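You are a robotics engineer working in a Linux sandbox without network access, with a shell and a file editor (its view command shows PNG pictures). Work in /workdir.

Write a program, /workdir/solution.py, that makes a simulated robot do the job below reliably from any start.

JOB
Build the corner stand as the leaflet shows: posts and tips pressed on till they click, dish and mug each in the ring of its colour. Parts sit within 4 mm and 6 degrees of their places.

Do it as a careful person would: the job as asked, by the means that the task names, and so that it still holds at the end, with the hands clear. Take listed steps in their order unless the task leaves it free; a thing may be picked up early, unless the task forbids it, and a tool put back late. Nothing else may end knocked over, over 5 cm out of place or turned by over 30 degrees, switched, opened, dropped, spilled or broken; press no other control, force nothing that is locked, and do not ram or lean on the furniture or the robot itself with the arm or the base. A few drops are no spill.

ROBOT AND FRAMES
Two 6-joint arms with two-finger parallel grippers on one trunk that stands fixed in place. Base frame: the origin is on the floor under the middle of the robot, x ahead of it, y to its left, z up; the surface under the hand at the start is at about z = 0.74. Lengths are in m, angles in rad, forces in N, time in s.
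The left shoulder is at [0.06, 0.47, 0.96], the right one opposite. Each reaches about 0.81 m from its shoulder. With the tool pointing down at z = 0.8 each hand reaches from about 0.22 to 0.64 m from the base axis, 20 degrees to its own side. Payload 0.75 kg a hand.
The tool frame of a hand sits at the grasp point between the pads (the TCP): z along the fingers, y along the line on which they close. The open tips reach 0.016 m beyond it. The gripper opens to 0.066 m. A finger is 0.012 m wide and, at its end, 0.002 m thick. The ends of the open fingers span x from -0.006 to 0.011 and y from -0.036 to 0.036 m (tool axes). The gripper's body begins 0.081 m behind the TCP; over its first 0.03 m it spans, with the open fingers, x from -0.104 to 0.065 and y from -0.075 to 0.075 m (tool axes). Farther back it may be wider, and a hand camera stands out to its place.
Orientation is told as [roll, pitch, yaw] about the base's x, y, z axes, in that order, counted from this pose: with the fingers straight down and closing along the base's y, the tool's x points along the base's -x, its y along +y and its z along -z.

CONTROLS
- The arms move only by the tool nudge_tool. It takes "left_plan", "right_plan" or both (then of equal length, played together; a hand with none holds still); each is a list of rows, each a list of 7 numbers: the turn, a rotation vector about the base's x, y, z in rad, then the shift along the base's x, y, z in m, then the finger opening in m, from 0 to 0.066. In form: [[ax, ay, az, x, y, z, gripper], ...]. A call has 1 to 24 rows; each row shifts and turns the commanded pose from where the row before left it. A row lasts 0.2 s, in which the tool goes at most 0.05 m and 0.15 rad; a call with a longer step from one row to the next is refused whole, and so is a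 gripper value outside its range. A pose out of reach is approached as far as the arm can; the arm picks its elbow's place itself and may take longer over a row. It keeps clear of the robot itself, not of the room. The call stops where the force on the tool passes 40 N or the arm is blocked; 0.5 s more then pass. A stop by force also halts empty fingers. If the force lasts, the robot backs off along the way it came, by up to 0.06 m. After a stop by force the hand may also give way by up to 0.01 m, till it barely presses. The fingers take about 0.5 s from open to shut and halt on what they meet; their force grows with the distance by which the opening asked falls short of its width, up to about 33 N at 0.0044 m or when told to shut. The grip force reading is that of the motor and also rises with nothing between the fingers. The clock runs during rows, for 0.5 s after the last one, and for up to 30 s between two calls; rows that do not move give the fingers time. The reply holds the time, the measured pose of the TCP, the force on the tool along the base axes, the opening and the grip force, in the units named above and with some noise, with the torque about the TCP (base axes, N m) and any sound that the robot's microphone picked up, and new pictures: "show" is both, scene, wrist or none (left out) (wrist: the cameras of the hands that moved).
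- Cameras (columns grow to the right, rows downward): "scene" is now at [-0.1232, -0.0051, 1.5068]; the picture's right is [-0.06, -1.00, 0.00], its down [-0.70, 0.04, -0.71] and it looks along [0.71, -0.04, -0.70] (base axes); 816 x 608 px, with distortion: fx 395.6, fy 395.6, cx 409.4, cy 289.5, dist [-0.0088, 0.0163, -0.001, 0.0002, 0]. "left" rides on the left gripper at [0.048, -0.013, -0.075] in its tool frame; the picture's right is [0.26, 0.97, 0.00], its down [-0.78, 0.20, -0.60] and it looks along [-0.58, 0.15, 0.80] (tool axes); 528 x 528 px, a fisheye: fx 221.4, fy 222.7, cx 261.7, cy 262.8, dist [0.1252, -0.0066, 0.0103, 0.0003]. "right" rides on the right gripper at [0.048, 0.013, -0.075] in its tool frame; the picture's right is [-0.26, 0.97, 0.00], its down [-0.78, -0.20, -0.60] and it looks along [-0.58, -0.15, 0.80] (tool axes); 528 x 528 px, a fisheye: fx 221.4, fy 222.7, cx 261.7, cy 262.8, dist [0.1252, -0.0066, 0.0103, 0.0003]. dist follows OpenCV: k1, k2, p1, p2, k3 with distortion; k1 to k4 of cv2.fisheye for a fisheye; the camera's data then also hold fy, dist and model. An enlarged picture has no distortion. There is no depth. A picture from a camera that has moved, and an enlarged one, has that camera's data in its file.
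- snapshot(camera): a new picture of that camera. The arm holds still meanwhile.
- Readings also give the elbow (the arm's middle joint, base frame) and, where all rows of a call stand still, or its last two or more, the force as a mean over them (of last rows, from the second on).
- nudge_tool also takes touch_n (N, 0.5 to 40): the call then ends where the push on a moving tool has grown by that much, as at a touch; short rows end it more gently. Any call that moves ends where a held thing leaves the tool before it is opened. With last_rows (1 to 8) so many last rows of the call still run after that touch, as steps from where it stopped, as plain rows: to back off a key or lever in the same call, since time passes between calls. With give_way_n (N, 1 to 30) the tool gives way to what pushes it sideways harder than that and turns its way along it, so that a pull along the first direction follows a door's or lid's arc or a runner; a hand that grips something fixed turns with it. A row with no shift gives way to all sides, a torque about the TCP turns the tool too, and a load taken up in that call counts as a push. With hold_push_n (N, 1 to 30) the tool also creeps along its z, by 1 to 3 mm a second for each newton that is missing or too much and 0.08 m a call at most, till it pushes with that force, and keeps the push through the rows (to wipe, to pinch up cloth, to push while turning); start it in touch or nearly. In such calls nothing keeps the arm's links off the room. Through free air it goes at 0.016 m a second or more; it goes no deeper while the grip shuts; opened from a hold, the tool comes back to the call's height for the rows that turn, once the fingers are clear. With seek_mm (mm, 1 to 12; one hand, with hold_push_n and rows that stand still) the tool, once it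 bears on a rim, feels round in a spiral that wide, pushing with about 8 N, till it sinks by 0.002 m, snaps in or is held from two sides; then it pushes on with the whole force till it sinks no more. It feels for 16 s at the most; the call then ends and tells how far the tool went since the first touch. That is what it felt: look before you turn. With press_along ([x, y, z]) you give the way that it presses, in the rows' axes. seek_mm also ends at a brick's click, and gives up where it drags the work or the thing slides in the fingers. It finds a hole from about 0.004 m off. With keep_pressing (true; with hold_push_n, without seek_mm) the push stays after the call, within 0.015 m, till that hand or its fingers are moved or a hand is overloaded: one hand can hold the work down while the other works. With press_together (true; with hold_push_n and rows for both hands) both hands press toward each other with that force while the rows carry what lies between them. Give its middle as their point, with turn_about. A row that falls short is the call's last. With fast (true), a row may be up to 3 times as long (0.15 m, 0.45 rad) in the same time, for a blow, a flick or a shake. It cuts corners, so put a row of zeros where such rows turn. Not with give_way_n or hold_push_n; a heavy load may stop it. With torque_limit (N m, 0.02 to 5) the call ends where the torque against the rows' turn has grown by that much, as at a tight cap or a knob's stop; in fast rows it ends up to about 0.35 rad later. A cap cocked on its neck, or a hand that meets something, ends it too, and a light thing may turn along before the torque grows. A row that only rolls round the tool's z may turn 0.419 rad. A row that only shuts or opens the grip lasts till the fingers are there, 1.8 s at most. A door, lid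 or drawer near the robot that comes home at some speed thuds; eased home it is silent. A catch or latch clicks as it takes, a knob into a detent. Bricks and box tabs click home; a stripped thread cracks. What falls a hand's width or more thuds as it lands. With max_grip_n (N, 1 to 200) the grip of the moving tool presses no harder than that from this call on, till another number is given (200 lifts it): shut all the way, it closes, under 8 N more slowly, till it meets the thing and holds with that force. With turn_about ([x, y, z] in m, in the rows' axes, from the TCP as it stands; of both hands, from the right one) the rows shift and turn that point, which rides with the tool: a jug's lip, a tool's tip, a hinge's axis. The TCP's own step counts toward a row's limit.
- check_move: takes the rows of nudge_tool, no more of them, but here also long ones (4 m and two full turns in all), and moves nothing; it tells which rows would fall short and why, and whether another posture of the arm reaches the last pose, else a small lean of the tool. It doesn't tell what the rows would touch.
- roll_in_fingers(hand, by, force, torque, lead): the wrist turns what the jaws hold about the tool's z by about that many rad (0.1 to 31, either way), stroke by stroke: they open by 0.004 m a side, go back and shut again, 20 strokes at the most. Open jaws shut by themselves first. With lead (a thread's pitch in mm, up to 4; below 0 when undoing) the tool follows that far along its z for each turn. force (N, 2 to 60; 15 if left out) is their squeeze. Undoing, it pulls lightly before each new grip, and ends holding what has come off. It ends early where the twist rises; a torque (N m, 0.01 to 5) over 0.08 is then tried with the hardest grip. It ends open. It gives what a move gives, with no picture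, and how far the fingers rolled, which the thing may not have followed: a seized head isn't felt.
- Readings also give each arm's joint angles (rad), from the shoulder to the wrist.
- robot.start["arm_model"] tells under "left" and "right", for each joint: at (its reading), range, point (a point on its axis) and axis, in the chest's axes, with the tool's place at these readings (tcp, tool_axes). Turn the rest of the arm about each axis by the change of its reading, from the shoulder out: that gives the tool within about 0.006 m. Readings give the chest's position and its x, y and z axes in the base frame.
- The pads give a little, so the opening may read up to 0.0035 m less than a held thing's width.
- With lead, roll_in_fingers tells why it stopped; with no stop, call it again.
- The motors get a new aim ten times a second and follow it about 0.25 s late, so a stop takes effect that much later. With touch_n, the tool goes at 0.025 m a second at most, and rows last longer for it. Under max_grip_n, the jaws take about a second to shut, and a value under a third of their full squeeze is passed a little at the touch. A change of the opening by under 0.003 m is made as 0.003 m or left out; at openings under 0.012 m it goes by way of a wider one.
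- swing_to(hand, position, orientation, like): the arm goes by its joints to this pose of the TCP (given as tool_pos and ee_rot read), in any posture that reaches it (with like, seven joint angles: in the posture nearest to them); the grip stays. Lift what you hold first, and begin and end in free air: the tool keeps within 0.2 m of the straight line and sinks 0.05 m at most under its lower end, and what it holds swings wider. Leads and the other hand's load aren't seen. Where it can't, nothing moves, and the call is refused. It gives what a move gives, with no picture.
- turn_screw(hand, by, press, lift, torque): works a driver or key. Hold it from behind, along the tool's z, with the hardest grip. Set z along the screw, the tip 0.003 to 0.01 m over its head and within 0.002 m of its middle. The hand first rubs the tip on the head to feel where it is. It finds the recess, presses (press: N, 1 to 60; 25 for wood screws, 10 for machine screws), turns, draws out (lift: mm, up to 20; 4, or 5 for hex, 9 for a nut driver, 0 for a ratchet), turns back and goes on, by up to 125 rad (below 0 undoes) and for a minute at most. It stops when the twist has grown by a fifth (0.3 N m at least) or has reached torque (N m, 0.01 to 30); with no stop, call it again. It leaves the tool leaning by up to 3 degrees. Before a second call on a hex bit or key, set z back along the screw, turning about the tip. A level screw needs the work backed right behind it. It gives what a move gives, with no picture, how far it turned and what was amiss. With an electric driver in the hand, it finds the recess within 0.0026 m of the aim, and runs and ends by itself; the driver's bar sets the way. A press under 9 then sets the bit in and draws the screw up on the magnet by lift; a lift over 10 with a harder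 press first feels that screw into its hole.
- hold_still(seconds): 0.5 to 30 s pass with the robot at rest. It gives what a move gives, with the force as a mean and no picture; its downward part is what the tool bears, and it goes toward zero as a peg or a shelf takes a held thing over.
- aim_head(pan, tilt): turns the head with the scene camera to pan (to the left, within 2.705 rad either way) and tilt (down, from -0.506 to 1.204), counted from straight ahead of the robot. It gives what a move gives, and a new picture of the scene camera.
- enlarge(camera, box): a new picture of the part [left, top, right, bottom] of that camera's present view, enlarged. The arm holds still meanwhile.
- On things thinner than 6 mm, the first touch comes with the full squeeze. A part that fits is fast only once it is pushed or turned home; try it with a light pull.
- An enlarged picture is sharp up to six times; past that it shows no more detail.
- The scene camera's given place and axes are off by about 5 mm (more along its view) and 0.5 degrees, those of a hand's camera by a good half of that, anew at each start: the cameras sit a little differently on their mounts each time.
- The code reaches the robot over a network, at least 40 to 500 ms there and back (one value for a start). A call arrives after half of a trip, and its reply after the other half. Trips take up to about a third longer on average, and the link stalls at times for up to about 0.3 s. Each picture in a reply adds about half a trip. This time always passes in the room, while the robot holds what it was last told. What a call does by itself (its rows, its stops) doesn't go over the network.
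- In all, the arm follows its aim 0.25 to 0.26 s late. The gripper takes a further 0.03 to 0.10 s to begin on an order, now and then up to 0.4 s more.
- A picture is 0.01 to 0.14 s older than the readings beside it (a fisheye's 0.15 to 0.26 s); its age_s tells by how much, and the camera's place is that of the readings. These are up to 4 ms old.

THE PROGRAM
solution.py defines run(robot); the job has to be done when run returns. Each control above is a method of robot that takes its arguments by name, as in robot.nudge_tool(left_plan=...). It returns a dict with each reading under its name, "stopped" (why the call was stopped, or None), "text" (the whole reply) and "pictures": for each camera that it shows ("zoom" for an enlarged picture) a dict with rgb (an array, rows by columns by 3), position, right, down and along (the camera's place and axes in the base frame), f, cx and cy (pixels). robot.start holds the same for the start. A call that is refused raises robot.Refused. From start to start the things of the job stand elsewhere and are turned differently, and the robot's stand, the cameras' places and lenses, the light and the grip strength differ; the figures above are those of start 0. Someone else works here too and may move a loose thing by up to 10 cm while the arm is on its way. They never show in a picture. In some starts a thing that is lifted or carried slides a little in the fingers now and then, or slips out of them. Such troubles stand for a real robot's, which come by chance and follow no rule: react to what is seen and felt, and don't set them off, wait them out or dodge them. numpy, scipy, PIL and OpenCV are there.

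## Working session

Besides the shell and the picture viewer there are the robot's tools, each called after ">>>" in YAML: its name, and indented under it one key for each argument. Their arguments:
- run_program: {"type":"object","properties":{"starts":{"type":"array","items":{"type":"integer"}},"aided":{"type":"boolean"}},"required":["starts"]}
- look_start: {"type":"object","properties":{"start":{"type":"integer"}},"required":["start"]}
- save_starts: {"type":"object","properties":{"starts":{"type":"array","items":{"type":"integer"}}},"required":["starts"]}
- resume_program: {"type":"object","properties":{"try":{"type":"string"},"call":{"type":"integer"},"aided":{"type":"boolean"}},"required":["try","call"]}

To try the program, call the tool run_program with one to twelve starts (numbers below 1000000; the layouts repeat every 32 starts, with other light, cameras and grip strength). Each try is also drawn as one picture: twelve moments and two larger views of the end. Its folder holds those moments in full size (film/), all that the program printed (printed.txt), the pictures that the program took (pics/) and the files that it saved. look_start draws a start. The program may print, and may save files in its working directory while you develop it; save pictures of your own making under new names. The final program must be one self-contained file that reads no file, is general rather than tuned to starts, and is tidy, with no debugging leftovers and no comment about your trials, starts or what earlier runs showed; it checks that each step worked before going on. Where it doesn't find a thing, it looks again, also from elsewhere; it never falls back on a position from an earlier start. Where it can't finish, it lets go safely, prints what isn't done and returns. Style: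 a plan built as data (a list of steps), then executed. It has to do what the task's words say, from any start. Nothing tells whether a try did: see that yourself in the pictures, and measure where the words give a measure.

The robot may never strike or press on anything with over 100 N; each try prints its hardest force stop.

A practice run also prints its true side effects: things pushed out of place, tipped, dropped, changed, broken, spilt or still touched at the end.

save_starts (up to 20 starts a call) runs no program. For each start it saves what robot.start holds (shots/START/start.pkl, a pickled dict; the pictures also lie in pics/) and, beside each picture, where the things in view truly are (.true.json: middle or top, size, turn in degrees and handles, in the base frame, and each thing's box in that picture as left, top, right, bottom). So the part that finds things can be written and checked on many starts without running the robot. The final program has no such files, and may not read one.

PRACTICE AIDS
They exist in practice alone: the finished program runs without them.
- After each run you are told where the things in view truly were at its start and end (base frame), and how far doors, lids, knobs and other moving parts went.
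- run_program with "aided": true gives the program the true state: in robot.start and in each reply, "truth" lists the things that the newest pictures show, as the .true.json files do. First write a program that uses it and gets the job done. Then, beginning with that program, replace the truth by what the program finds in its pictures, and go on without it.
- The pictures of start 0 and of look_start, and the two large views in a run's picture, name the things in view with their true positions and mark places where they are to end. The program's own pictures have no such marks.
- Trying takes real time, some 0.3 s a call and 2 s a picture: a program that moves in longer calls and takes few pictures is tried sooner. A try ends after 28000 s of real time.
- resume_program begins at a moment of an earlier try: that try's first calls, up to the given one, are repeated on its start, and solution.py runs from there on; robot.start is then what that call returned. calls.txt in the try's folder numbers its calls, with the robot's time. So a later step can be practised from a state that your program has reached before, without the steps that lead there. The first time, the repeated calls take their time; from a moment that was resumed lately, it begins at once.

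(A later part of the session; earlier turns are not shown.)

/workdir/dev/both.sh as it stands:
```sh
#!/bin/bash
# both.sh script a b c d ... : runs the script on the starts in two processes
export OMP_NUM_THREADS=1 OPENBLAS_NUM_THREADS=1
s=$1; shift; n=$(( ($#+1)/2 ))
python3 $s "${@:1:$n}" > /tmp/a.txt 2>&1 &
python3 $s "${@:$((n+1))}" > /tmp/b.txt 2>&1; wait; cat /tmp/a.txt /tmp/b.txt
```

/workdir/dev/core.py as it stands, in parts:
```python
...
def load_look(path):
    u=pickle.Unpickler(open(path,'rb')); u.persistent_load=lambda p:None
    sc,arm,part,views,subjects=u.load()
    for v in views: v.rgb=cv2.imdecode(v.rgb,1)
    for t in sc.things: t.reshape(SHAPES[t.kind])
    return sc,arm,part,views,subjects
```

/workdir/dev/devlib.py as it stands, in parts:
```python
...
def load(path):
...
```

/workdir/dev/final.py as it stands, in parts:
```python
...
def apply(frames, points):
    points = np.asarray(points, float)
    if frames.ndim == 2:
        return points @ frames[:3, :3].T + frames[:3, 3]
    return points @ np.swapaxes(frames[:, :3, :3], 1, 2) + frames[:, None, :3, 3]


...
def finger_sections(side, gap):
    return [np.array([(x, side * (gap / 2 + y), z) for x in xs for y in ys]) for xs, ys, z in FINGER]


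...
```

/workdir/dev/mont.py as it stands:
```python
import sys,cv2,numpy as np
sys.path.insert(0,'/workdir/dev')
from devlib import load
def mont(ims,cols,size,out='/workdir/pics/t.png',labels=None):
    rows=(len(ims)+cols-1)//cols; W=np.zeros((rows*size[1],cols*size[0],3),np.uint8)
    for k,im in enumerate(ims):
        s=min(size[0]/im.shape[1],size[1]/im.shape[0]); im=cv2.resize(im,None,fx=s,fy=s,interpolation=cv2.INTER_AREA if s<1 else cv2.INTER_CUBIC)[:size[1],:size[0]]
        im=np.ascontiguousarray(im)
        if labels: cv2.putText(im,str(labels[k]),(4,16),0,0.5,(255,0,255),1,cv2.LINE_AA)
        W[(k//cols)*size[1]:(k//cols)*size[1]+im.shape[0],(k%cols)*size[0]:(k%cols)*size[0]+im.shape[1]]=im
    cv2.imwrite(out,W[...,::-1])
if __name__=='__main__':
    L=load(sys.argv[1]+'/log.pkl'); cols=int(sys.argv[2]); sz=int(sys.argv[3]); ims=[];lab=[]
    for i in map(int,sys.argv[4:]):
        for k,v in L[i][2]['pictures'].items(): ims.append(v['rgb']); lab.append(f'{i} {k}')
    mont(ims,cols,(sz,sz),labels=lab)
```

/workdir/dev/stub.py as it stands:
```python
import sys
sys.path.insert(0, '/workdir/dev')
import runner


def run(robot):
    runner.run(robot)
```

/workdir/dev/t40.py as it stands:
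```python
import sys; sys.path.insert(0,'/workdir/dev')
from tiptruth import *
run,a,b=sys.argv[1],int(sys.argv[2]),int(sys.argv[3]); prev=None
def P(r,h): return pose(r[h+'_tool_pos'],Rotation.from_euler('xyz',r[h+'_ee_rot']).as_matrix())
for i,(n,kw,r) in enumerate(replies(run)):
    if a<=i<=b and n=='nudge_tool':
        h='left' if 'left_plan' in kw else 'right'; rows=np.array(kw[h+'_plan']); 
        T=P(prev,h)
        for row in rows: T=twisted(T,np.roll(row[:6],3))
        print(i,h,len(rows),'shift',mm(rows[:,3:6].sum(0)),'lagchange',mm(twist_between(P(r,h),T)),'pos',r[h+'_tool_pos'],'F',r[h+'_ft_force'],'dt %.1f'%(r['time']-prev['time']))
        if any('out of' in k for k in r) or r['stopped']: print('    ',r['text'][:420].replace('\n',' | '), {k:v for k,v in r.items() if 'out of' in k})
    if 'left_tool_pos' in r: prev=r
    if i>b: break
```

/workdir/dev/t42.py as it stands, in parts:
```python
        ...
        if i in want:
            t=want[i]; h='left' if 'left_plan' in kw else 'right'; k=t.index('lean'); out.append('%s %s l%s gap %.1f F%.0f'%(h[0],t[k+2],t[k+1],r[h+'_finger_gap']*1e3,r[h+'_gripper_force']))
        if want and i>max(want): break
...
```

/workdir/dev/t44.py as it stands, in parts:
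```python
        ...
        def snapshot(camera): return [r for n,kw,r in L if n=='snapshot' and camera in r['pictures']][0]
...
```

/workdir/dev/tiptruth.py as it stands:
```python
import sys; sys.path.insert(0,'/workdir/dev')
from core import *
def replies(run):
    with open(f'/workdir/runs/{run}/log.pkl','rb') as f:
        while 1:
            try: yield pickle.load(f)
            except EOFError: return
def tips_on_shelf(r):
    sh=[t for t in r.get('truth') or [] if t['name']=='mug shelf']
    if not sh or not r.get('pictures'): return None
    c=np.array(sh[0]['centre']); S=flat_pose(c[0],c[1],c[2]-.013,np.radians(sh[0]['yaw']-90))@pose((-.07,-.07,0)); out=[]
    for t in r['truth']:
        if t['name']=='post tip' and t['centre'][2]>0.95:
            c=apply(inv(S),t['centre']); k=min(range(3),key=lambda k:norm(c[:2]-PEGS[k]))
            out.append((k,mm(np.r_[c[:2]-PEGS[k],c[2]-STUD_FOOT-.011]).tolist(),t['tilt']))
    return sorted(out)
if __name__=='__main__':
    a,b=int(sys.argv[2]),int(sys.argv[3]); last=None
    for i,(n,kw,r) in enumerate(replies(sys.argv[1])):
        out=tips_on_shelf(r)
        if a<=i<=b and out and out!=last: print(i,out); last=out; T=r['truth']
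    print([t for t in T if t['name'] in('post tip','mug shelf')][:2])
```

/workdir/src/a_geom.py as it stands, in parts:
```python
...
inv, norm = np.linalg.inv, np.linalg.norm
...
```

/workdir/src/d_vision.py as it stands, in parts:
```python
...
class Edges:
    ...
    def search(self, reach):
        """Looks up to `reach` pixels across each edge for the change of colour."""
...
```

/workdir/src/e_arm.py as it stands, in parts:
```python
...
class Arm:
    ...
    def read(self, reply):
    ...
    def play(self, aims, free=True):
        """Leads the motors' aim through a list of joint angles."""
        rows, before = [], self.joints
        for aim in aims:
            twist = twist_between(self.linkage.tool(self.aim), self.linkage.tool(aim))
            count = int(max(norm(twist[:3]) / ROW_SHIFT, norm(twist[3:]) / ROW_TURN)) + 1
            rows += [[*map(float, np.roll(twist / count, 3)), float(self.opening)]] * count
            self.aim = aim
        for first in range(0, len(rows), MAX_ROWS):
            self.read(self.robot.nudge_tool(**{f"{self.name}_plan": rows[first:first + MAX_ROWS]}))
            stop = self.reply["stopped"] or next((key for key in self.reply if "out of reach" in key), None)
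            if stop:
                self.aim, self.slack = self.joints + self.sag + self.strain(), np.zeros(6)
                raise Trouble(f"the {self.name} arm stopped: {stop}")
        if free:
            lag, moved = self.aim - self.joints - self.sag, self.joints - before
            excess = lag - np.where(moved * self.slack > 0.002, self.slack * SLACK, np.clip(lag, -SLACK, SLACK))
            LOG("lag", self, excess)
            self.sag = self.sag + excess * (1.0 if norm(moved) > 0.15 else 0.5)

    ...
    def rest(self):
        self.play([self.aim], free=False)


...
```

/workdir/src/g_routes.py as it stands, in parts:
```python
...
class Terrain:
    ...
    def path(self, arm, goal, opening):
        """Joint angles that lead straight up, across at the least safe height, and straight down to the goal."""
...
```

View /workdir/pics/t.png

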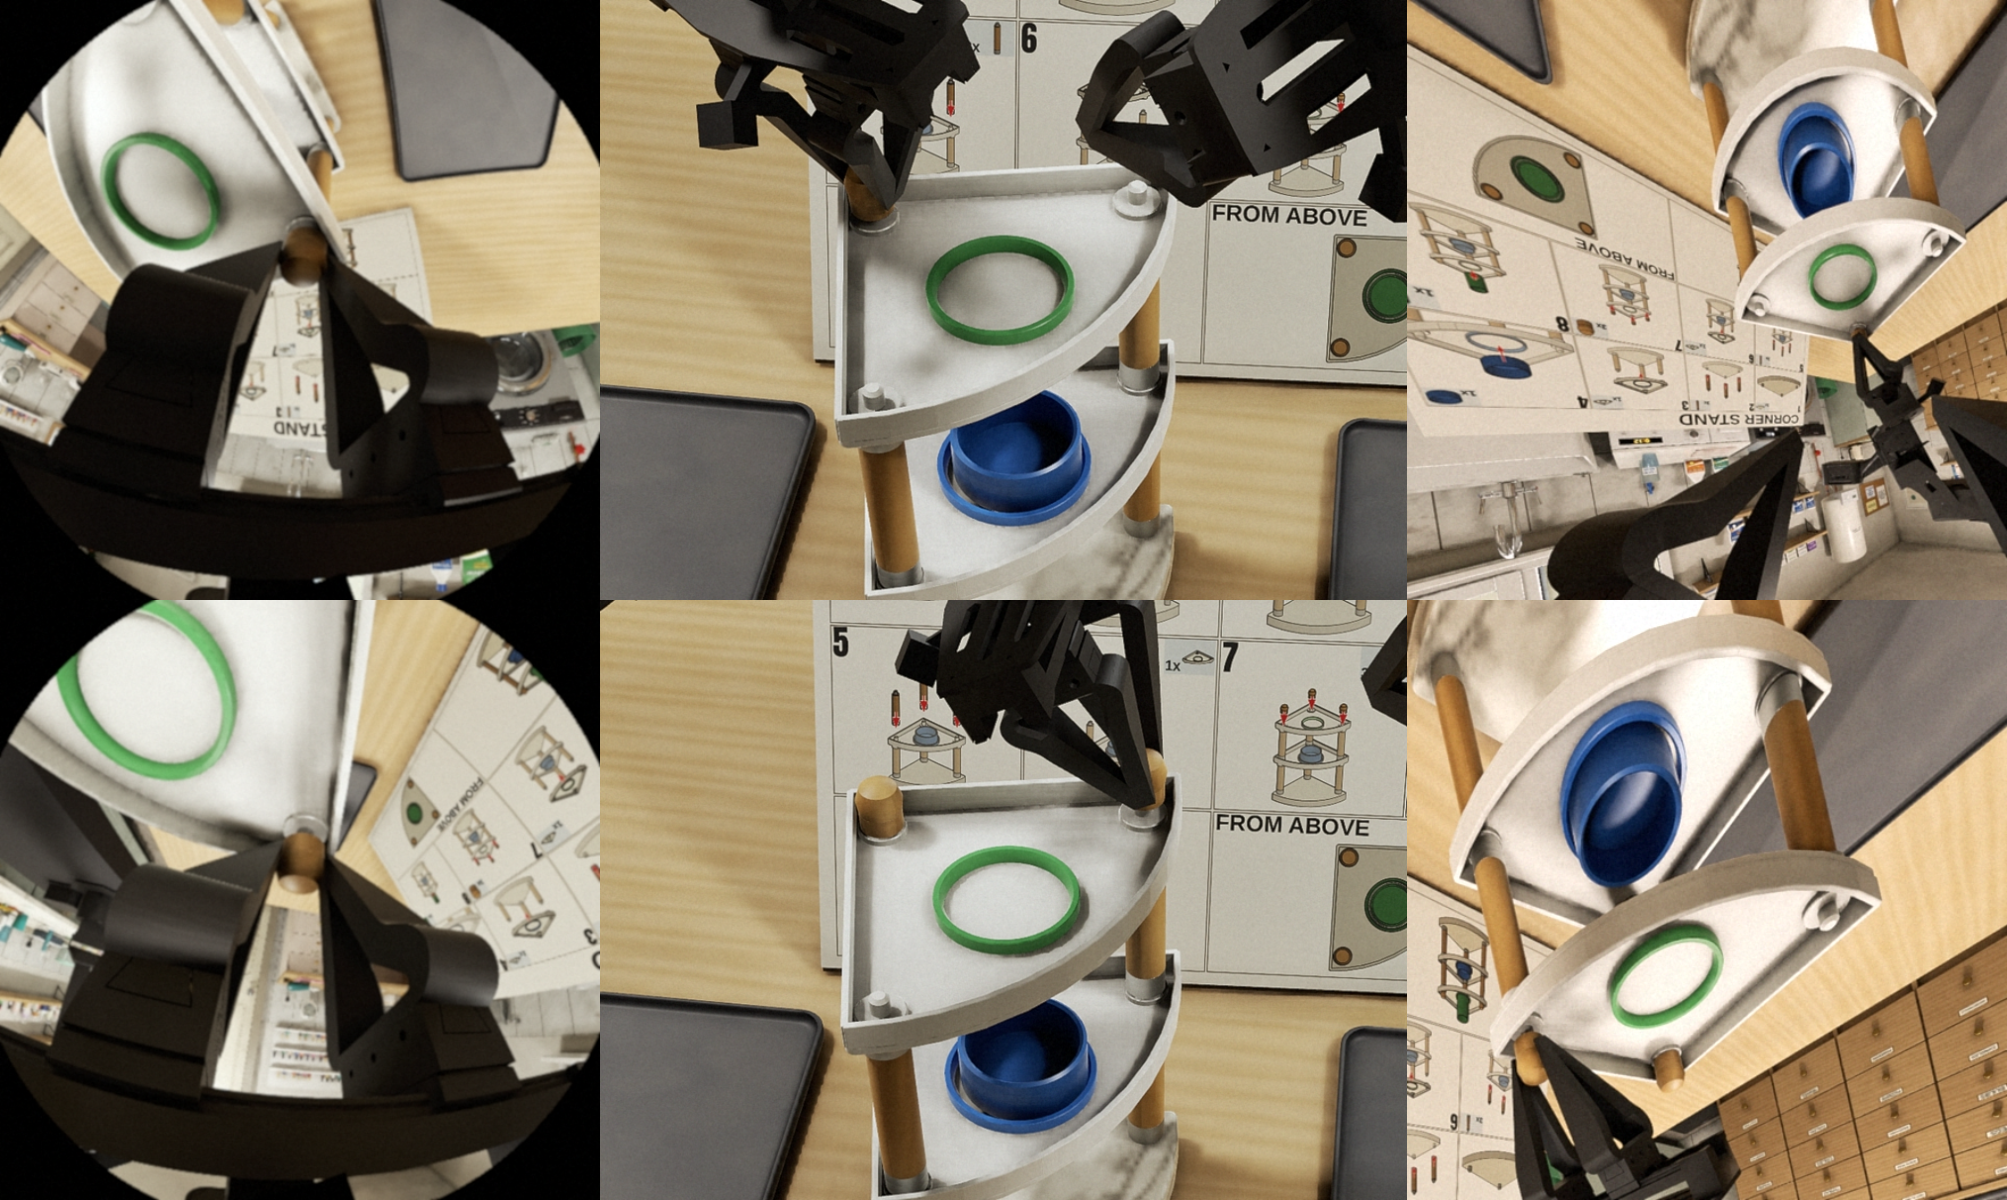

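```bash
cd /workdir; cat > dev/t52.py <<'E'
"""changes of the true poses over a run: t52.py RUN a b [name..]"""
import sys; sys.path.insert(0,'/workdir/dev')
from tiptruth import *
a,b=int(sys.argv[2]),int(sys.argv[3]); last={}
for i,(n,kw,r) in enumerate(replies(sys.argv[1])):
    if not r.get('pictures') or not a<=i<=b: continue
    for t in r.get('truth') or []:
        if not any(k in t['name'] for k in sys.argv[4:]): continue
        key=np.r_[t['centre'],t['tilt']/1000,t['yaw']/1000*('tip' not in t['name'])]; old=last.setdefault(t['name'],[])
        if not any(abs(key-o).max()<0.0025 for o in old): old.append(key); print(i,t['name'],t['centre'],'yaw',t['yaw'],'tilt',t['tilt'])
E
python3 dev/t52.py 040_start2043 795 960 shelf tip base | head -40; python3 dev/t40.py 040_start2043 798 806 | cut -c1-250; cat /tmp/flat.txt
```

```text
796 marble stand base [0.457, 0.121, 0.756] yaw -79.0 tilt 0
796 soap shelf [0.456, 0.121, 0.86] yaw -79.0 tilt 0
796 mug shelf [0.455, 0.122, 0.96] yaw -79.0 tilt 0
796 post tip [0.429, 0.007, 0.751] yaw 112.0 tilt 0
796 post tip [0.52, 0.081, 0.981] yaw -15.0 tilt 2
796 post tip [0.5, 0.188, 0.975] yaw 99.0 tilt 0
809 mug shelf [0.591, 0.195, 0.761] yaw -67.0 tilt 176
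809 post tip [0.583, 0.158, 0.749] yaw -39.0 tilt 85
809 post tip [0.517, 0.225, 0.751] yaw 115.0 tilt 177
816 black shelf tray [0.428, 0.355, 0.745] yaw -91.0 tilt 0
844 mug shelf [0.593, 0.196, 0.765] yaw -63.0 tilt 173
849 mug shelf [0.594, 0.198, 0.761] yaw -62.0 tilt 176
851 post tip [0.517, 0.222, 0.751] yaw 120.0 tilt 176
886 post tip [0.343, -0.087, 0.797] yaw -98.0 tilt 3
890 post tip [0.349, -0.087, 0.766] yaw -98.0 tilt 1
901 post tip [0.347, -0.087, 0.756] yaw -98.0 tilt 0
917 post tip [0.524, 0.081, 1.02] yaw -179.0 tilt 6
927 post tip [0.285, 0.535, 1.015] yaw -69.0 tilt 8
941 post tip [0.518, 0.074, 1.001] yaw -93.0 tilt 11
951 post tip [0.293, 0.542, 1.042] yaw -69.0 tilt 4
799 left 3 shift [ 1.  -6.6 39.9] lagchange [ 1.  -6.5 39.7 -3.8 -3.8 -0.4] pos [0.5187, 0.0794, 0.9895] F [7.0, -4.1, 5.3] dt 4.8
800 left 1 shift [0. 0. 0.] lagchange [ 0.3 -0.1  0.2 -0.  -0.1 -0. ] pos [0.5184, 0.0795, 0.9893] F [4.0, -2.5, 4.8] dt 1.0
801 left 6 shift [ 1.7 -1.8 30.7] lagchange [ 2.3 -2.5 -2.1 -0.4  0.3 -0.3] pos [0.5178, 0.0802, 1.0221] F [-6.9, 5.0, -2.9] dt 1.8
802 right 24 shift [ -38.1 -467.6    0.2] lagchange [-1.6 -0.7 -7.2  0.2  0.6 -0.2] pos [0.3774, -0.5043, 1.149] F [2.9, -0.4, 3.3] dt 5.8
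803 right 12 shift [ -77.5  -55.4 -108.9] lagchange [ 4.9 -0.6 -5.7 -0.1  0.6  0.1] pos [0.295, -0.5591, 1.0458] F [-0.5, -1.3, 1.8] dt 3.0
804 left 24 shift [-228.3  462.5    5.5] lagchange [-1.3  2.1 -9.4 -1.   0.   0.5] pos [0.2912, 0.5406, 1.0366] F [3.1, 0.4, 1.8] dt 5.8
805 left 2 shift [0. 0. 0.] lagchange [ 0.1 -0.1  0.2  0.   0.   0. ] pos [0.2911, 0.5407, 1.0364] F [2.8, 0.9, 1.0] dt 0.9
806 right 24 shift [305.7 378.8  45.4] lagchange [ 0.6  3.4 10.9  0.2 -1.5 -0.1] pos [0.5999, -0.1836, 1.0788] F [-3.8, -2.8, -0.8] dt 6.0
```

```bash
cd /workdir; python3 - <<'E'
import sys; sys.path.insert(0,'/workdir/dev')
from tiptruth import *
for i,(n,kw,r) in enumerate(replies('040_start2043')):
    if 793<=i<=806 and n=='nudge_tool':
        print(i,list(kw),r['time'],'gap',r['left_finger_gap'],r['left_gripper_force'],r['left_tool_pos'],r['left_ee_rot'],r['left_ft_force'],r['left_joint angles'],r.get('heard'))
    if i==804:
        rows=np.array(kw['left_plan']); print((np.cumsum(rows[:,3:6],0)*1e3).round()[:10],rows[:10,:3].round(2),rows[:,6]); print(r['text'][:1500])
E
cat /tmp/flat.txt; ls runs/040_start2043 | grep state | tr '\n' ' '
```

```text
793 ['left_plan'] 1176.6 gap 0.0175 33.0 [0.5186, 0.0795, 0.9894] [0.046, -0.511, -1.642] [8.4, -8.7, 19.3] [0.569, 0.721, 0.0, 0.791, 0.431, 1.347, -1.1] None
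794 ['left_plan'] 1177.8 gap 0.0175 32.9 [0.5187, 0.0795, 0.9893] [0.046, -0.513, -1.644] [6.6, -5.4, 21.6] [0.569, 0.721, 0.0, 0.792, 0.431, 1.346, -1.1] None
795 ['left_plan'] 1178.6 gap 0.0175 32.8 [0.5187, 0.0795, 0.9893] [0.046, -0.513, -1.644] [7.6, -5.5, 20.9] [0.569, 0.721, 0.0, 0.792, 0.431, 1.346, -1.1] None
799 ['left_plan'] 1183.4 gap 0.0175 32.9 [0.5187, 0.0794, 0.9895] [0.049, -0.515, -1.645] [7.0, -4.1, 5.3] [0.569, 0.719, 0.0, 0.796, 0.433, 1.342, -1.103] None
800 ['left_plan'] 1184.4 gap 0.0374 0.1 [0.5184, 0.0795, 0.9893] [0.047, -0.515, -1.644] [4.0, -2.5, 4.8] [0.569, 0.719, 0.0, 0.798, 0.435, 1.342, -1.103] None
801 ['left_plan'] 1186.2 gap 0.0374 0.0 [0.5178, 0.0802, 1.0221] [0.042, -0.508, -1.632] [-6.9, 5.0, -2.9] [0.571, 0.742, 0.0, 0.644, 0.417, 1.464, -1.033] None
802 ['right_plan'] 1192.0 gap 0.0374 0.1 [0.5182, 0.0802, 1.0219] [0.04, -0.508, -1.63] [-1.9, 2.2, -1.5] [0.571, 0.744, 0.0, 0.641, 0.419, 1.464, -1.033] None
803 ['right_plan'] 1195.0 gap 0.0374 0.1 [0.5182, 0.0802, 1.0217] [0.04, -0.508, -1.63] [-5.1, 3.2, -2.5] [0.571, 0.744, 0.0, 0.641, 0.419, 1.464, -1.033] None
804 ['left_plan'] 1200.8 gap 0.0374 0.1 [0.2912, 0.5406, 1.0366] [0.012, -0.363, 0.264] [3.1, 0.4, 1.8] [-0.295, -0.632, 0.0, 2.25, 0.0, 1.161, -0.03] thud, thud
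[[ -7.   3.  26.]
 [  1.  31.  30.]
 [  6.  58.  38.]
 [  9.  85.  45.]
 [ 10. 113.  51.]
 [  9. 140.  56.]
 [  6. 167.  60.]
 [  1. 193.  64.]
 [ -5. 219.  66.]
 [-14. 244.  68.]] [[-0.01 -0.02 -0.  ]
 [ 0.01  0.02  0.09]
 [ 0.01  0.01  0.09]
 [ 0.01  0.01  0.09]
 [ 0.01  0.01  0.09]
 [ 0.01  0.01  0.09]
 [ 0.01  0.01  0.09]
 [ 0.01  0.01  0.09]
 [ 0.01  0.01  0.09]
 [ 0.01  0.01  0.09]] [0.0375 0.0375 0.0375 0.0375 0.0375 0.0375 0.0375 0.0375 0.0375 0.0375 0.0375 0.0375 0.0375 0.0375 0.0375 0.0375 0.0375 0.0375 0.0375 0.0375 0.0375 0.0375 0.0375 0.0375]
time: 1200.8
left_tool_pos: [0.2912, 0.5406, 1.0366]
left_ee_rot: [0.012, -0.363, 0.264]
left_ft_force: [3.1, 0.4, 1.8]
left_torque: [-0.06, 0.07, 0.01]
left_finger_gap: 0.0374
left_gripper_force: 0.1
left_joint angles: [-0.295, -0.632, 0.0, 2.25, 0.0, 1.161, -0.03]
left_elbow: [-0.0629, 0.4319, 1.2369]
right_tool_pos: [0.2948, -0.559, 1.0445]
right_ee_rot: [0.019, -0.351, -0.335]
right_ft_force: [0.1, -0.2, 2.4]
right_torque: [0.0, 0.11, 0.01]
right_finger_gap: 0.0661
right_gripper_force: 0.0
right_joint angles: [-0.394, -0.59, 0.0, 2.196, 0.044, 1.187, -0.073]
right_elbow: [-0.048, -0.425, 1.2419]
left joints allow a turn about the tool's z of: [2.967, -2.967]
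chest position: [-0.0, 0.0001, 0.9601]
chest axes: [[1.0, 0.0, 0.0], [0.0, 1.0, 0.0], [0.0, 0.0, 1.0]]
head pan, tilt: [0.106, 0.853]
heard: thud, thud
stops so far: 1, the hardest at 44 N
805 ['left_plan'] 1201.7 gap 0.0374 0.1 [0.2911, 0.5407, 1.0364] [0.012, -0.363, 0.264] [2.8, 0.9, 1.0] [-0.295, -0.632, 0.0, 2.25, -0.002, 1.161, -0.03] None
806 ['right_plan'] 1207.7 gap 0.0374 0.0 [0.2906, 0.5404, 1.0356] [0.012, -0.363, 0.264] [0.7, 0.5, 1.2] [-0.295, -0.632, 0.0, 2.253, -0.002, 1.159, -0.03] None
state000.pk state089.pk state1026.pk state1046.pk state1065.pk state1080.pk state143.pk state192.pk state214.pk state254.pk state282.pk state343.pk state391.pk state469.pk state522.pk state569.pk state637.pk state822.pk state837.pk state854.pk state870.pk state895.pk state935.pk state957.pk state980.pk state993.pk 
```

```bash
cd /workdir; sleep 120; cat /tmp/a.txt /tmp/b.txt; sed -n '798,808p' runs/040_start2043/calls.txt | cut -c1-150
```

```text
029_start11 tray 0.82 tray 0.65 Xleaf 0.79 soap 0.97 mug  0.90 base 0.86 | re 0.87 0.81
029_start16 tray 0.87 tray 0.69 Xleaf 0.99 soap 0.98 mug  0.95 base 0.92 | re 0.90 0.86
029_start19 tray 0.91 tray 0.78 Xleaf 0.94 soap 0.97 mug  0.95 base 0.94 | re 0.90 0.86
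029_start4 tray 0.75 tray 0.38 Xleaf 0.71 base 0.93 mug  0.82 soap 0.81 | re 0.88 0.73
032_start13 tray 0.77 tray 0.71 Xleaf 0.93 soap 0.99 mug  0.95 base 0.72 | re 0.81 0.81
032_start2 tray 0.75 tray 0.69 Xleaf 0.82 soap 0.96 mug  0.93 base 0.92 | re 0.81 0.78
032_start23 tray 0.73 tray 0.56 Xleaf 0.76 soap 0.90 mug  0.89 base 0.69 | re 0.77 0.78
032_start9 tray 0.83 tray 0.65 Xleaf 0.95 soap 0.99 mug  0.97 base 0.94 | re 0.86 0.92
035_start0 tray 0.86 tray 0.68 Xleaf 0.83 soap 0.98 mug  0.93 base 0.90 | re 0.93 0.85
036_start5 tray 0.91 tray 0.55 Xleaf 0.72 soap 0.96 mug  0.94 base 0.94 | re 0.92 0.85
038_start12 tray 0.77 tray 0.69 Xleaf 0.74 soap 0.96 mug  0.95 base 0.92 | re 0.85 0.77
038_start13 tray 0.77 tray 0.72 Xleaf 0.93 soap 0.99 mug  0.95 base 0.71 | re 0.83 0.81
038_start17 tray 0.84 tray 0.71 Xleaf 0.74 soap 0.99 mug  0.94 base 0.87 | re 0.84 0.85
038_start2 tray 0.75 tray 0.70 Xleaf 0.82 soap 0.96 mug  0.93 base 0.92 | re 0.81 0.77
038_start20 tray 0.82 tray 0.64 Xleaf 0.77 soap 0.93 mug  0.89 base 0.86 | re 0.90 0.77
038_start22 tray 0.88 tray 0.75 Xleaf 0.99 soap 0.98 mug  0.96 base 0.93 | re 0.93 0.88
038_start7 tray 0.84 tray 0.68 Xleaf 0.97 base 0.91 soap 0.89 mug  0.88 | re 0.77 0.78
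038_start9 tray 0.84 tray 0.69 Xleaf 0.96 soap 0.99 mug  0.97 base 0.94 | re 0.87 0.93
040_start1019 tray 0.86 tray 0.60 Xleaf 0.93 base 0.92 mug  0.91 soap 0.73 | re 0.83 0.69
798 1179.2 s enlarge
799 1183.4 s nudge_tool
800 1184.4 s nudge_tool
801 1186.2 s nudge_tool
802 1192.0 s nudge_tool
803 1195.0 s nudge_tool
804 1200.8 s nudge_tool
805 1201.7 s nudge_tool
806 1207.7 s nudge_tool
807 1210.7 s nudge_tool
808 1211.5 s nudge_tool
```

```bash
cd /workdir; python3 - <<'E'
import sys,json; sys.path.insert(0,'/workdir/dev')
from tiptruth import *
calls=[kw for i,(n,kw,r) in enumerate(replies('040_start2043')) if 800<=i<=804]
json.dump(calls,open('/workdir/dev/calls2043.json','w'))
E
cat > solution.py <<'E'
import json, numpy as np
def run(robot):
    calls=json.load(open('/workdir/dev/calls2043.json'))
    def see(tag):
        r=robot.enlarge(camera='scene',box=[340,130,560,294])
        t=robot.snapshot(camera='scene')['truth']
        print(tag,r['left_tool_pos'],r['left_finger_gap'],[(u['name'][:4],u['centre'],u['tilt']) for u in t if u['name'] in('mug shelf','post tip') and u['centre'][0]>0.44])
    see('start')
    for i,kw in enumerate(calls):
        if i==4:
            for k in range(0,8,2):
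                r=robot.nudge_tool(left_plan=kw['left_plan'][k:k+2]); print(r.get('heard')); see('804.%d'%k)
        else:
            r=robot.nudge_tool(**kw); print(r.get('heard')); see(str(800+i))
E
```

```text
(no output)
```

>>> resume_program:
  try: "040_start2043"
  call: 799
  aided: true

```text
start 2043: the program crashed; ended at 1184 s after 2 calls; force stops 1, the hardest at 44 N; side effects: cc shelf is still touched; cc tip is still touched; picture: runs/044_start2043/film.png
truly, at the start (base frame, m): marble stand base middle [0.457, 0.12, 0.756], turned -79.0 degrees; soap shelf middle [0.342, 0.357, 0.759], turned -91.0 degrees; mug shelf middle [0.512, 0.355, 0.758], turned -91.0 degrees; round soap dish middle [0.551, -0.062, 0.757], turned -16.0 degrees; tooth mug middle [0.563, -0.153, 0.782], turned -90.0 degrees; bamboo post middle [0.48, -0.055, 0.792], turned -90.0 degrees; bamboo post middle [0.48, -0.11, 0.792], turned -90.0 degrees; bamboo post middle [0.48, -0.165, 0.792], turned -90.0 degrees; bamboo post middle [0.415, -0.055, 0.792], turned -90.0 degrees; bamboo post middle [0.415, -0.11, 0.792], turned -90.0 degrees; bamboo post middle [0.415, -0.165, 0.792], turned -90.0 degrees; post tip middle [0.429, 0.007, 0.751], turned 112.0 degrees; post tip middle [0.354, -0.121, 0.756], turned 28.0 degrees; post tip middle [0.288, -0.11, 0.756], turned 64.0 degrees; black shelf tray middle [0.427, 0.356, 0.745], turned -91.0 degrees; black post tray middle [0.445, -0.11, 0.747], turned -90.0 degrees
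truly, at the end (base frame, m): marble stand base middle [0.457, 0.121, 0.756], turned -79.0 degrees; soap shelf middle [0.456, 0.121, 0.86], turned -79.0 degrees; mug shelf middle [0.456, 0.122, 0.96], turned -79.0 degrees; round soap dish middle [0.461, 0.127, 0.871], turned 82.0 degrees; tooth mug middle [0.566, -0.153, 0.782], turned -90.0 degrees; bamboo post middle [0.501, 0.186, 0.807], turned -138.0 degrees; bamboo post middle [0.501, 0.187, 0.909], turned -139.0 degrees; bamboo post middle [0.393, 0.166, 0.909], turned 26.0 degrees; bamboo post middle [0.522, 0.079, 0.807], turned -96.0 degrees; bamboo post middle [0.394, 0.166, 0.807], turned 175.0 degrees; bamboo post middle [0.521, 0.08, 0.909], turned 10.0 degrees; post tip middle [0.429, 0.007, 0.751], turned 112.0 degrees; post tip middle [0.52, 0.081, 0.981], turned -15.0 degrees; post tip middle [0.5, 0.188, 0.975], turned 99.0 degrees; corner stand leaflet middle [0.74, 0.064, 0.873], turned -87.0 degrees; black post tray middle [0.447, -0.11, 0.747], turned -90.0 degrees
Traceback (most recent call last):
  File "solution.py", line 8, in run
    see('start')
    ~~~^^^^^^^^^
  File "solution.py", line 7, in see
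    print(tag,r['left_tool_pos'],r['left_finger_gap'],[(u['name'][:4],u['centre'],u['tilt']) for u in t if u['name'] in('mug shelf','post tip') and u['centre'][0]>0.44])
              ~^^^^^^^^^^^^^^^^^
KeyError: 'left_tool_pos'
```

```bash
cd /workdir; sed -i "s/r\['left_tool_pos'\],r\['left_finger_gap'\],//" solution.py
```

```text
(no output)
```

>>> resume_program:
  try: "040_start2043"
  call: 799
  aided: true

```text
start 2043: the program ran to its end; ended at 1200 s after 26 calls; force stops 0; side effects: none; picture: runs/045_start2043/film.png
truly, at the start (base frame, m): marble stand base middle [0.457, 0.12, 0.756], turned -79.0 degrees; soap shelf middle [0.342, 0.357, 0.759], turned -91.0 degrees; mug shelf middle [0.512, 0.355, 0.758], turned -91.0 degrees; round soap dish middle [0.551, -0.062, 0.757], turned -16.0 degrees; tooth mug middle [0.563, -0.153, 0.782], turned -90.0 degrees; bamboo post middle [0.48, -0.055, 0.792], turned -90.0 degrees; bamboo post middle [0.48, -0.11, 0.792], turned -90.0 degrees; bamboo post middle [0.48, -0.165, 0.792], turned -90.0 degrees; bamboo post middle [0.415, -0.055, 0.792], turned -90.0 degrees; bamboo post middle [0.415, -0.11, 0.792], turned -90.0 degrees; bamboo post middle [0.415, -0.165, 0.792], turned -90.0 degrees; post tip middle [0.429, 0.007, 0.751], turned 112.0 degrees; post tip middle [0.354, -0.121, 0.756], turned 28.0 degrees; post tip middle [0.288, -0.11, 0.756], turned 64.0 degrees; black shelf tray middle [0.427, 0.356, 0.745], turned -91.0 degrees; black post tray middle [0.445, -0.11, 0.747], turned -90.0 degrees
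truly, at the end (base frame, m): marble stand base middle [0.457, 0.121, 0.756], turned -79.0 degrees; soap shelf middle [0.457, 0.12, 0.86], turned -79.0 degrees; mug shelf middle [0.475, 0.107, 0.886], turned -4.0 degrees; tooth mug middle [0.566, -0.153, 0.782], turned -90.0 degrees; bamboo post middle [0.501, 0.186, 0.909], turned -139.0 degrees; bamboo post middle [0.394, 0.165, 0.909], turned 26.0 degrees; bamboo post middle [0.394, 0.166, 0.807], turned 175.0 degrees; bamboo post middle [0.522, 0.079, 0.909], turned 10.0 degrees; post tip middle [0.429, 0.007, 0.751], turned 112.0 degrees; post tip middle [0.533, 0.155, 0.907], turned 58.0 degrees; post tip middle [0.423, 0.167, 0.901], turned 174.0 degrees; black shelf tray middle [0.428, 0.355, 0.745], turned -91.0 degrees; corner stand leaflet middle [0.74, 0.064, 0.873], turned -87.0 degrees
start [('mug ', [0.456, 0.122, 0.96], 0), ('post', [0.52, 0.081, 0.981], 2), ('post', [0.5, 0.188, 0.975], 0)]
None
800 [('mug ', [0.465, 0.122, 0.964], 3), ('post', [0.529, 0.08, 0.981], 4), ('post', [0.51, 0.187, 0.976], 3)]
None
801 [('mug ', [0.464, 0.12, 0.983], 14), ('post', [0.528, 0.084, 1.013], 15), ('post', [0.509, 0.187, 0.983], 14)]
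None
802 [('mug ', [0.465, 0.12, 0.984], 14), ('post', [0.528, 0.084, 1.014], 15), ('post', [0.51, 0.187, 0.983], 14)]
None
803 [('mug ', [0.465, 0.12, 0.984], 14), ('post', [0.528, 0.084, 1.014], 15), ('post', [0.51, 0.187, 0.983], 14)]
None
804.0 [('mug ', [0.465, 0.136, 0.989], 24), ('post', [0.529, 0.112, 1.028], 26), ('post', [0.503, 0.206, 0.979], 24)]
None
804.2 [('mug ', [0.474, 0.108, 0.886], 1), ('post', [0.533, 0.154, 0.908], 25)]
None
804.4 [('mug ', [0.475, 0.107, 0.886], 0), ('post', [0.533, 0.155, 0.907], 24)]
None
804.6 [('mug ', [0.475, 0.107, 0.886], 0), ('post', [0.533, 0.155, 0.907], 24)]
```

```bash
cd /workdir; cp dev/stub.py solution.py; cat > dev/t53.py <<'E'
"""how deep are the tips held? lowest fingertip corner above the tip's underside"""
import sys,re; sys.path.insert(0,'/workdir/dev')
from core import *
for run in sys.argv[1:]:
    L=open(f'/workdir/runs/{run}/dev.log').read().split('\n'); out=[]; want=False
    for k,l in enumerate(L):
        if 'ROUTE' in l: kind=l.split('ROUTE')[1].split()[0]; lean=re.search(r'lean (\S+)',l)[1]
        if 'grasp miss' in l: miss=l.split('[')[1].split()[2]
        if 'look#' in l: n=int(re.search(r'look#(\d+)',l)[1])
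        if 'deliver seat' in l and kind=='tip': want=True
        if 'hover' in l and want:
            want=False; f=f'/workdir/runs/{run}/look{n:03d}.pk'
            if not os.path.exists(f): continue
            sc,arm,part,views,subj=load_look(f); ends=np.vstack([finger_sections(s,arm.gap)[0] for s in(-1,1)])
            p=apply(inv(part.pose)@arm.pose,ends); rest=L[k:k+40]; e=next(i for i,x in enumerate(rest+['PUSH']) if 'PUSH' in x or 'PRINT' in x)
            down=[x.split('[')[1].split()[2] for x in rest[:e] if ' down ' in x]; F=[float(x.split('press')[1].split()[0]) for x in rest[:e] if ' press ' in x]
            out.append('l%s m%s low%.1f mid%.1f gap%.1f F%.0f z%s%s'%(lean,miss,p[:,2].min()*1e3,p[:,2].mean()*1e3,arm.gap*1e3,max(F),','.join(down),' SNAP'*any('snap' in x for x in rest[:e])))
    print(run,*out,sep=' | ',flush=True)
E
bash dev/both.sh dev/t53.py $(cd runs; ls -d 036_* 038_* 040_* 035_*)
```

```text
035_start0 | l0.90 m1.9 low8.5 mid12.2 gap17.5 F13 z5.4,4.5 | l0.60 m-0.6 low5.5 mid8.7 gap17.5 F10 z5.7,4.6 | l0.70 m0.7 low5.9 mid9.2 gap17.5 F6 z SNAP
035_start20 | l0.60 m-0.2 low4.8 mid8.5 gap17.9 F8 z3.7,3.7 | l0.50 m0.7 low6.6 mid9.1 gap17.9 F10 z5.9,3.3 | l0.80 m1.1 low7.3 mid10.8 gap17.9 F8 z3.4,21.7
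035_start24 | l0.40 m-1.7 low5.5 mid7.4 gap17.5 F8 z3.7,3.7 | l0.70 m-0.6 low6.0 mid9.2 gap17.5 F10 z6.6,5. | l0.60 m-2.1 low4.1 mid6.9 gap17.5 F8 z3.4,3.4
035_start26 | l0.60 m1.2 low7.8 mid10.7 gap17.9 F8 z3.9,3.9 | l0.90 m-0.1 low5.9 mid9.8 gap17.6 F8 z SNAP | l0.60 m-0.7 low7.3 mid10.2 gap17.9 F8 z0.6,23.
035_start28 | l0.40 m-0.8 low5.3 mid7.2 gap17.8 F8 z SNAP | l1.00 m-0.3 low5.1 mid9.3 gap17.8 F10 z5.4,4.5 | l0.60 m0.6 low9.0 mid13.9 gap17.8 F8 z2.8,2.8
035_start29
035_start30 | l0.50 m-2.6 low4.7 mid7.2 gap17.7 F8 z4.9,4.9 | l0.80 m-0. low7.8 mid11.7 gap17.7 F8 z1.,1. SNAP
035_start31 | l0.60 m-0.5 low5.2 mid8.0 gap17.8 F8 z4.5,4.5 | l0.60 m1.1 low6.9 mid9.7 gap17.8 F8 z4.8,4.8 | l0.67 m0.3 low5.6 mid9.5 gap17.8 F8 z3.7,3.7
036_start1 | l0.30 m-0.3 low7.6 mid9.2 gap17.7 F8 z4.2 | l0.60 m-0.2 low6.0 mid8.7 gap17.7 F8 z4.9 | l0.50 m0.2 low6.6 mid9.0 gap17.7 F10 z4.5
036_start17 | l0.50 m0. low6.0 mid8.5 gap17.7 F10 z5. | l0.70 m0.5 low7.7 mid11.1 gap17.7 F8 z2.3,0.1 | l0.80 m-0.1 low7.1 mid10.5 gap17.7 F8 z5.4,28.5 | l0.67 m-0.1 low5.3 mid9.5 gap17.7 F8 z11.3,11.7 | l0.67 m-0.1 low4.5 mid9.7 gap17.7 F8 z9.2,10.8 | l0.67 m-0.1 low1.7 mid6.6 gap17.7 F18 z6.5
036_start20
036_start26 | l0.50 m-0.3 low9.5 mid13.2 gap17.6 F8 z4.2 | l0.80 m-0.3 low6.1 mid9.5 gap17.9 F8 z4.1 | l0.50 m0.7 low5.9 mid8.2 gap17.6 F8 z5.1
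036_start29 | l0.20 m0.1 low8.5 mid9.4 gap17.8 F8 z4.8 | l0.90 m-0.2 low6.4 mid10.4 gap17.8 F13 z4.4 | l0.80 m-0.4 low6.4 mid9.9 gap17.8 F10 z5.2
036_start3 | l0.20 m1.9 low9.2 mid10.2 gap17.7 F8 z4.6 | l0.50 m-0.6 low5.4 mid7.7 gap17.7 F8 z4.5 | l0.30 m0.6 low8.3 mid9.7 gap17.7 F13 z4.9
036_start30 | l0.50 m1.2 low9.3 mid11.8 gap17.7 F8 z3.7 | l0.80 m-0.4 low7.9 mid12.5 gap17.7 F8 z1.8 SNAP | l0.50 m-0.4 low7.5 mid10.0 gap17.7 F13 z4.3
036_start5 | l0.30 m0.1 low7.6 mid9.2 gap17.6 F13 z4.8 | l0.50 m0.7 low7.1 mid9.5 gap17.6 F8 z4.4 | l0.50 m-1.2 low4.6 mid7.0 gap17.6 F10 z4.9
038_start12 | l0.40 m0.3 low6.2 mid8.4 gap17.8 F8 z3.6 | l0.60 m-1.6 low3.9 mid6.8 gap17.8 F8 z1.9 | l0.70 m-0.5 low6.2 mid9.8 gap17.8 F8 z5.2
038_start13 | l0.70 m-1.1 low4.9 mid8.1 gap17.5 F10 z5. | l0.50 m-1. low5.2 mid7.6 gap17.5 F10 z4.1 | l0.70 m0.4 low5.7 mid8.8 gap17.9 F10 z SNAP
038_start17 | l0.50 m-1.2 low5.6 mid8.0 gap17.7 F10 z4.1 | l0.70 m0. low7.3 mid10.4 gap17.7 F8 z5.2 | l0.60 m-0.4 low5.9 mid8.7 gap17.7 F16 z5.2
038_start2 | l0.80 m0.2 low6.6 mid10.1 gap17.7 F13 z SNAP | l0.60 m0.3 low6.3 mid9.1 gap17.7 F8 z4.8 | l0.67 m0.7 low5.5 mid9.2 gap17.7 F8 z4.5
038_start20 | l0.70 m0.4 low6.1 mid9.2 gap17.9 F8 z3.8 | l0.50 m-0.1 low5.2 mid7.7 gap17.9 F10 z4.9 | l0.70 m-0.1 low4.6 mid7.9 gap17.9 F8 z4.5
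038_start22 | l0.30 m-0.5 low5.9 mid7.4 gap17.7 F8 z2.2 | l0.70 m1. low6.1 mid9.4 gap17.7 F8 z4.5 | l0.90 m1.2 low6.6 mid10.6 gap17.7 F10 z5.2
038_start7 | l0.50 m1.2 low8.1 mid10.6 gap17.8 F8 z2.7 | l0.70 m-0.8 low5.2 mid8.3 gap17.8 F8 z1.7 SNAP | l0.90 m0. low5.7 mid9.5 gap17.8 F8 z4.6
038_start9 | l0.30 m0.4 low7.8 mid9.3 gap17.9 F8 z4.4 | l0.80 m-0.9 low4.9 mid8.5 gap17.9 F8 z4.6 | l0.80 m2. low7.6 mid11.2 gap17.9 F10 z3.3
040_start1019
040_start2019 | l0.00 m-0.2 low9.1 mid9.2 gap17.7 F8 z4.8 | l0.50 m-0.1 low5.2 mid7.7 gap17.8 F10 z4.7
040_start2022 | l0.50 m0.7 low7.0 mid9.4 gap17.8 F8 z3.9 | l0.30 m0.1 low6.3 mid7.8 gap17.8 F8 z4. | l0.70 m-1.2 low4.6 mid7.7 gap17.7 F10 z4.7
040_start2027 | l0.80 m0.6 low5.8 mid9.2 gap17.7 F8 z2.1 SNAP | l0.80 m-1.8 low4.4 mid7.9 gap17.7 F10 z5.1 | l0.80 m-0.1 low4.8 mid8.4 gap17.7 F10 z4.5
040_start2042
040_start2043 | l0.40 m-0.7 low8.6 mid10.6 gap17.8 F8 z4.6 | l0.60 m-2.1 low4.6 mid7.3 gap17.8 F18 z7.8
040_start2046
040_start2047 | l0.67 m-0.8 low4.5 mid8.5 gap17.9 F8 z3.9 | l0.50 m-1.5 low5.5 mid8.0 gap17.9 F8 z5.2 | l0.50 m-0.5 low5.9 mid8.2 gap17.9 F8 z4.3
```

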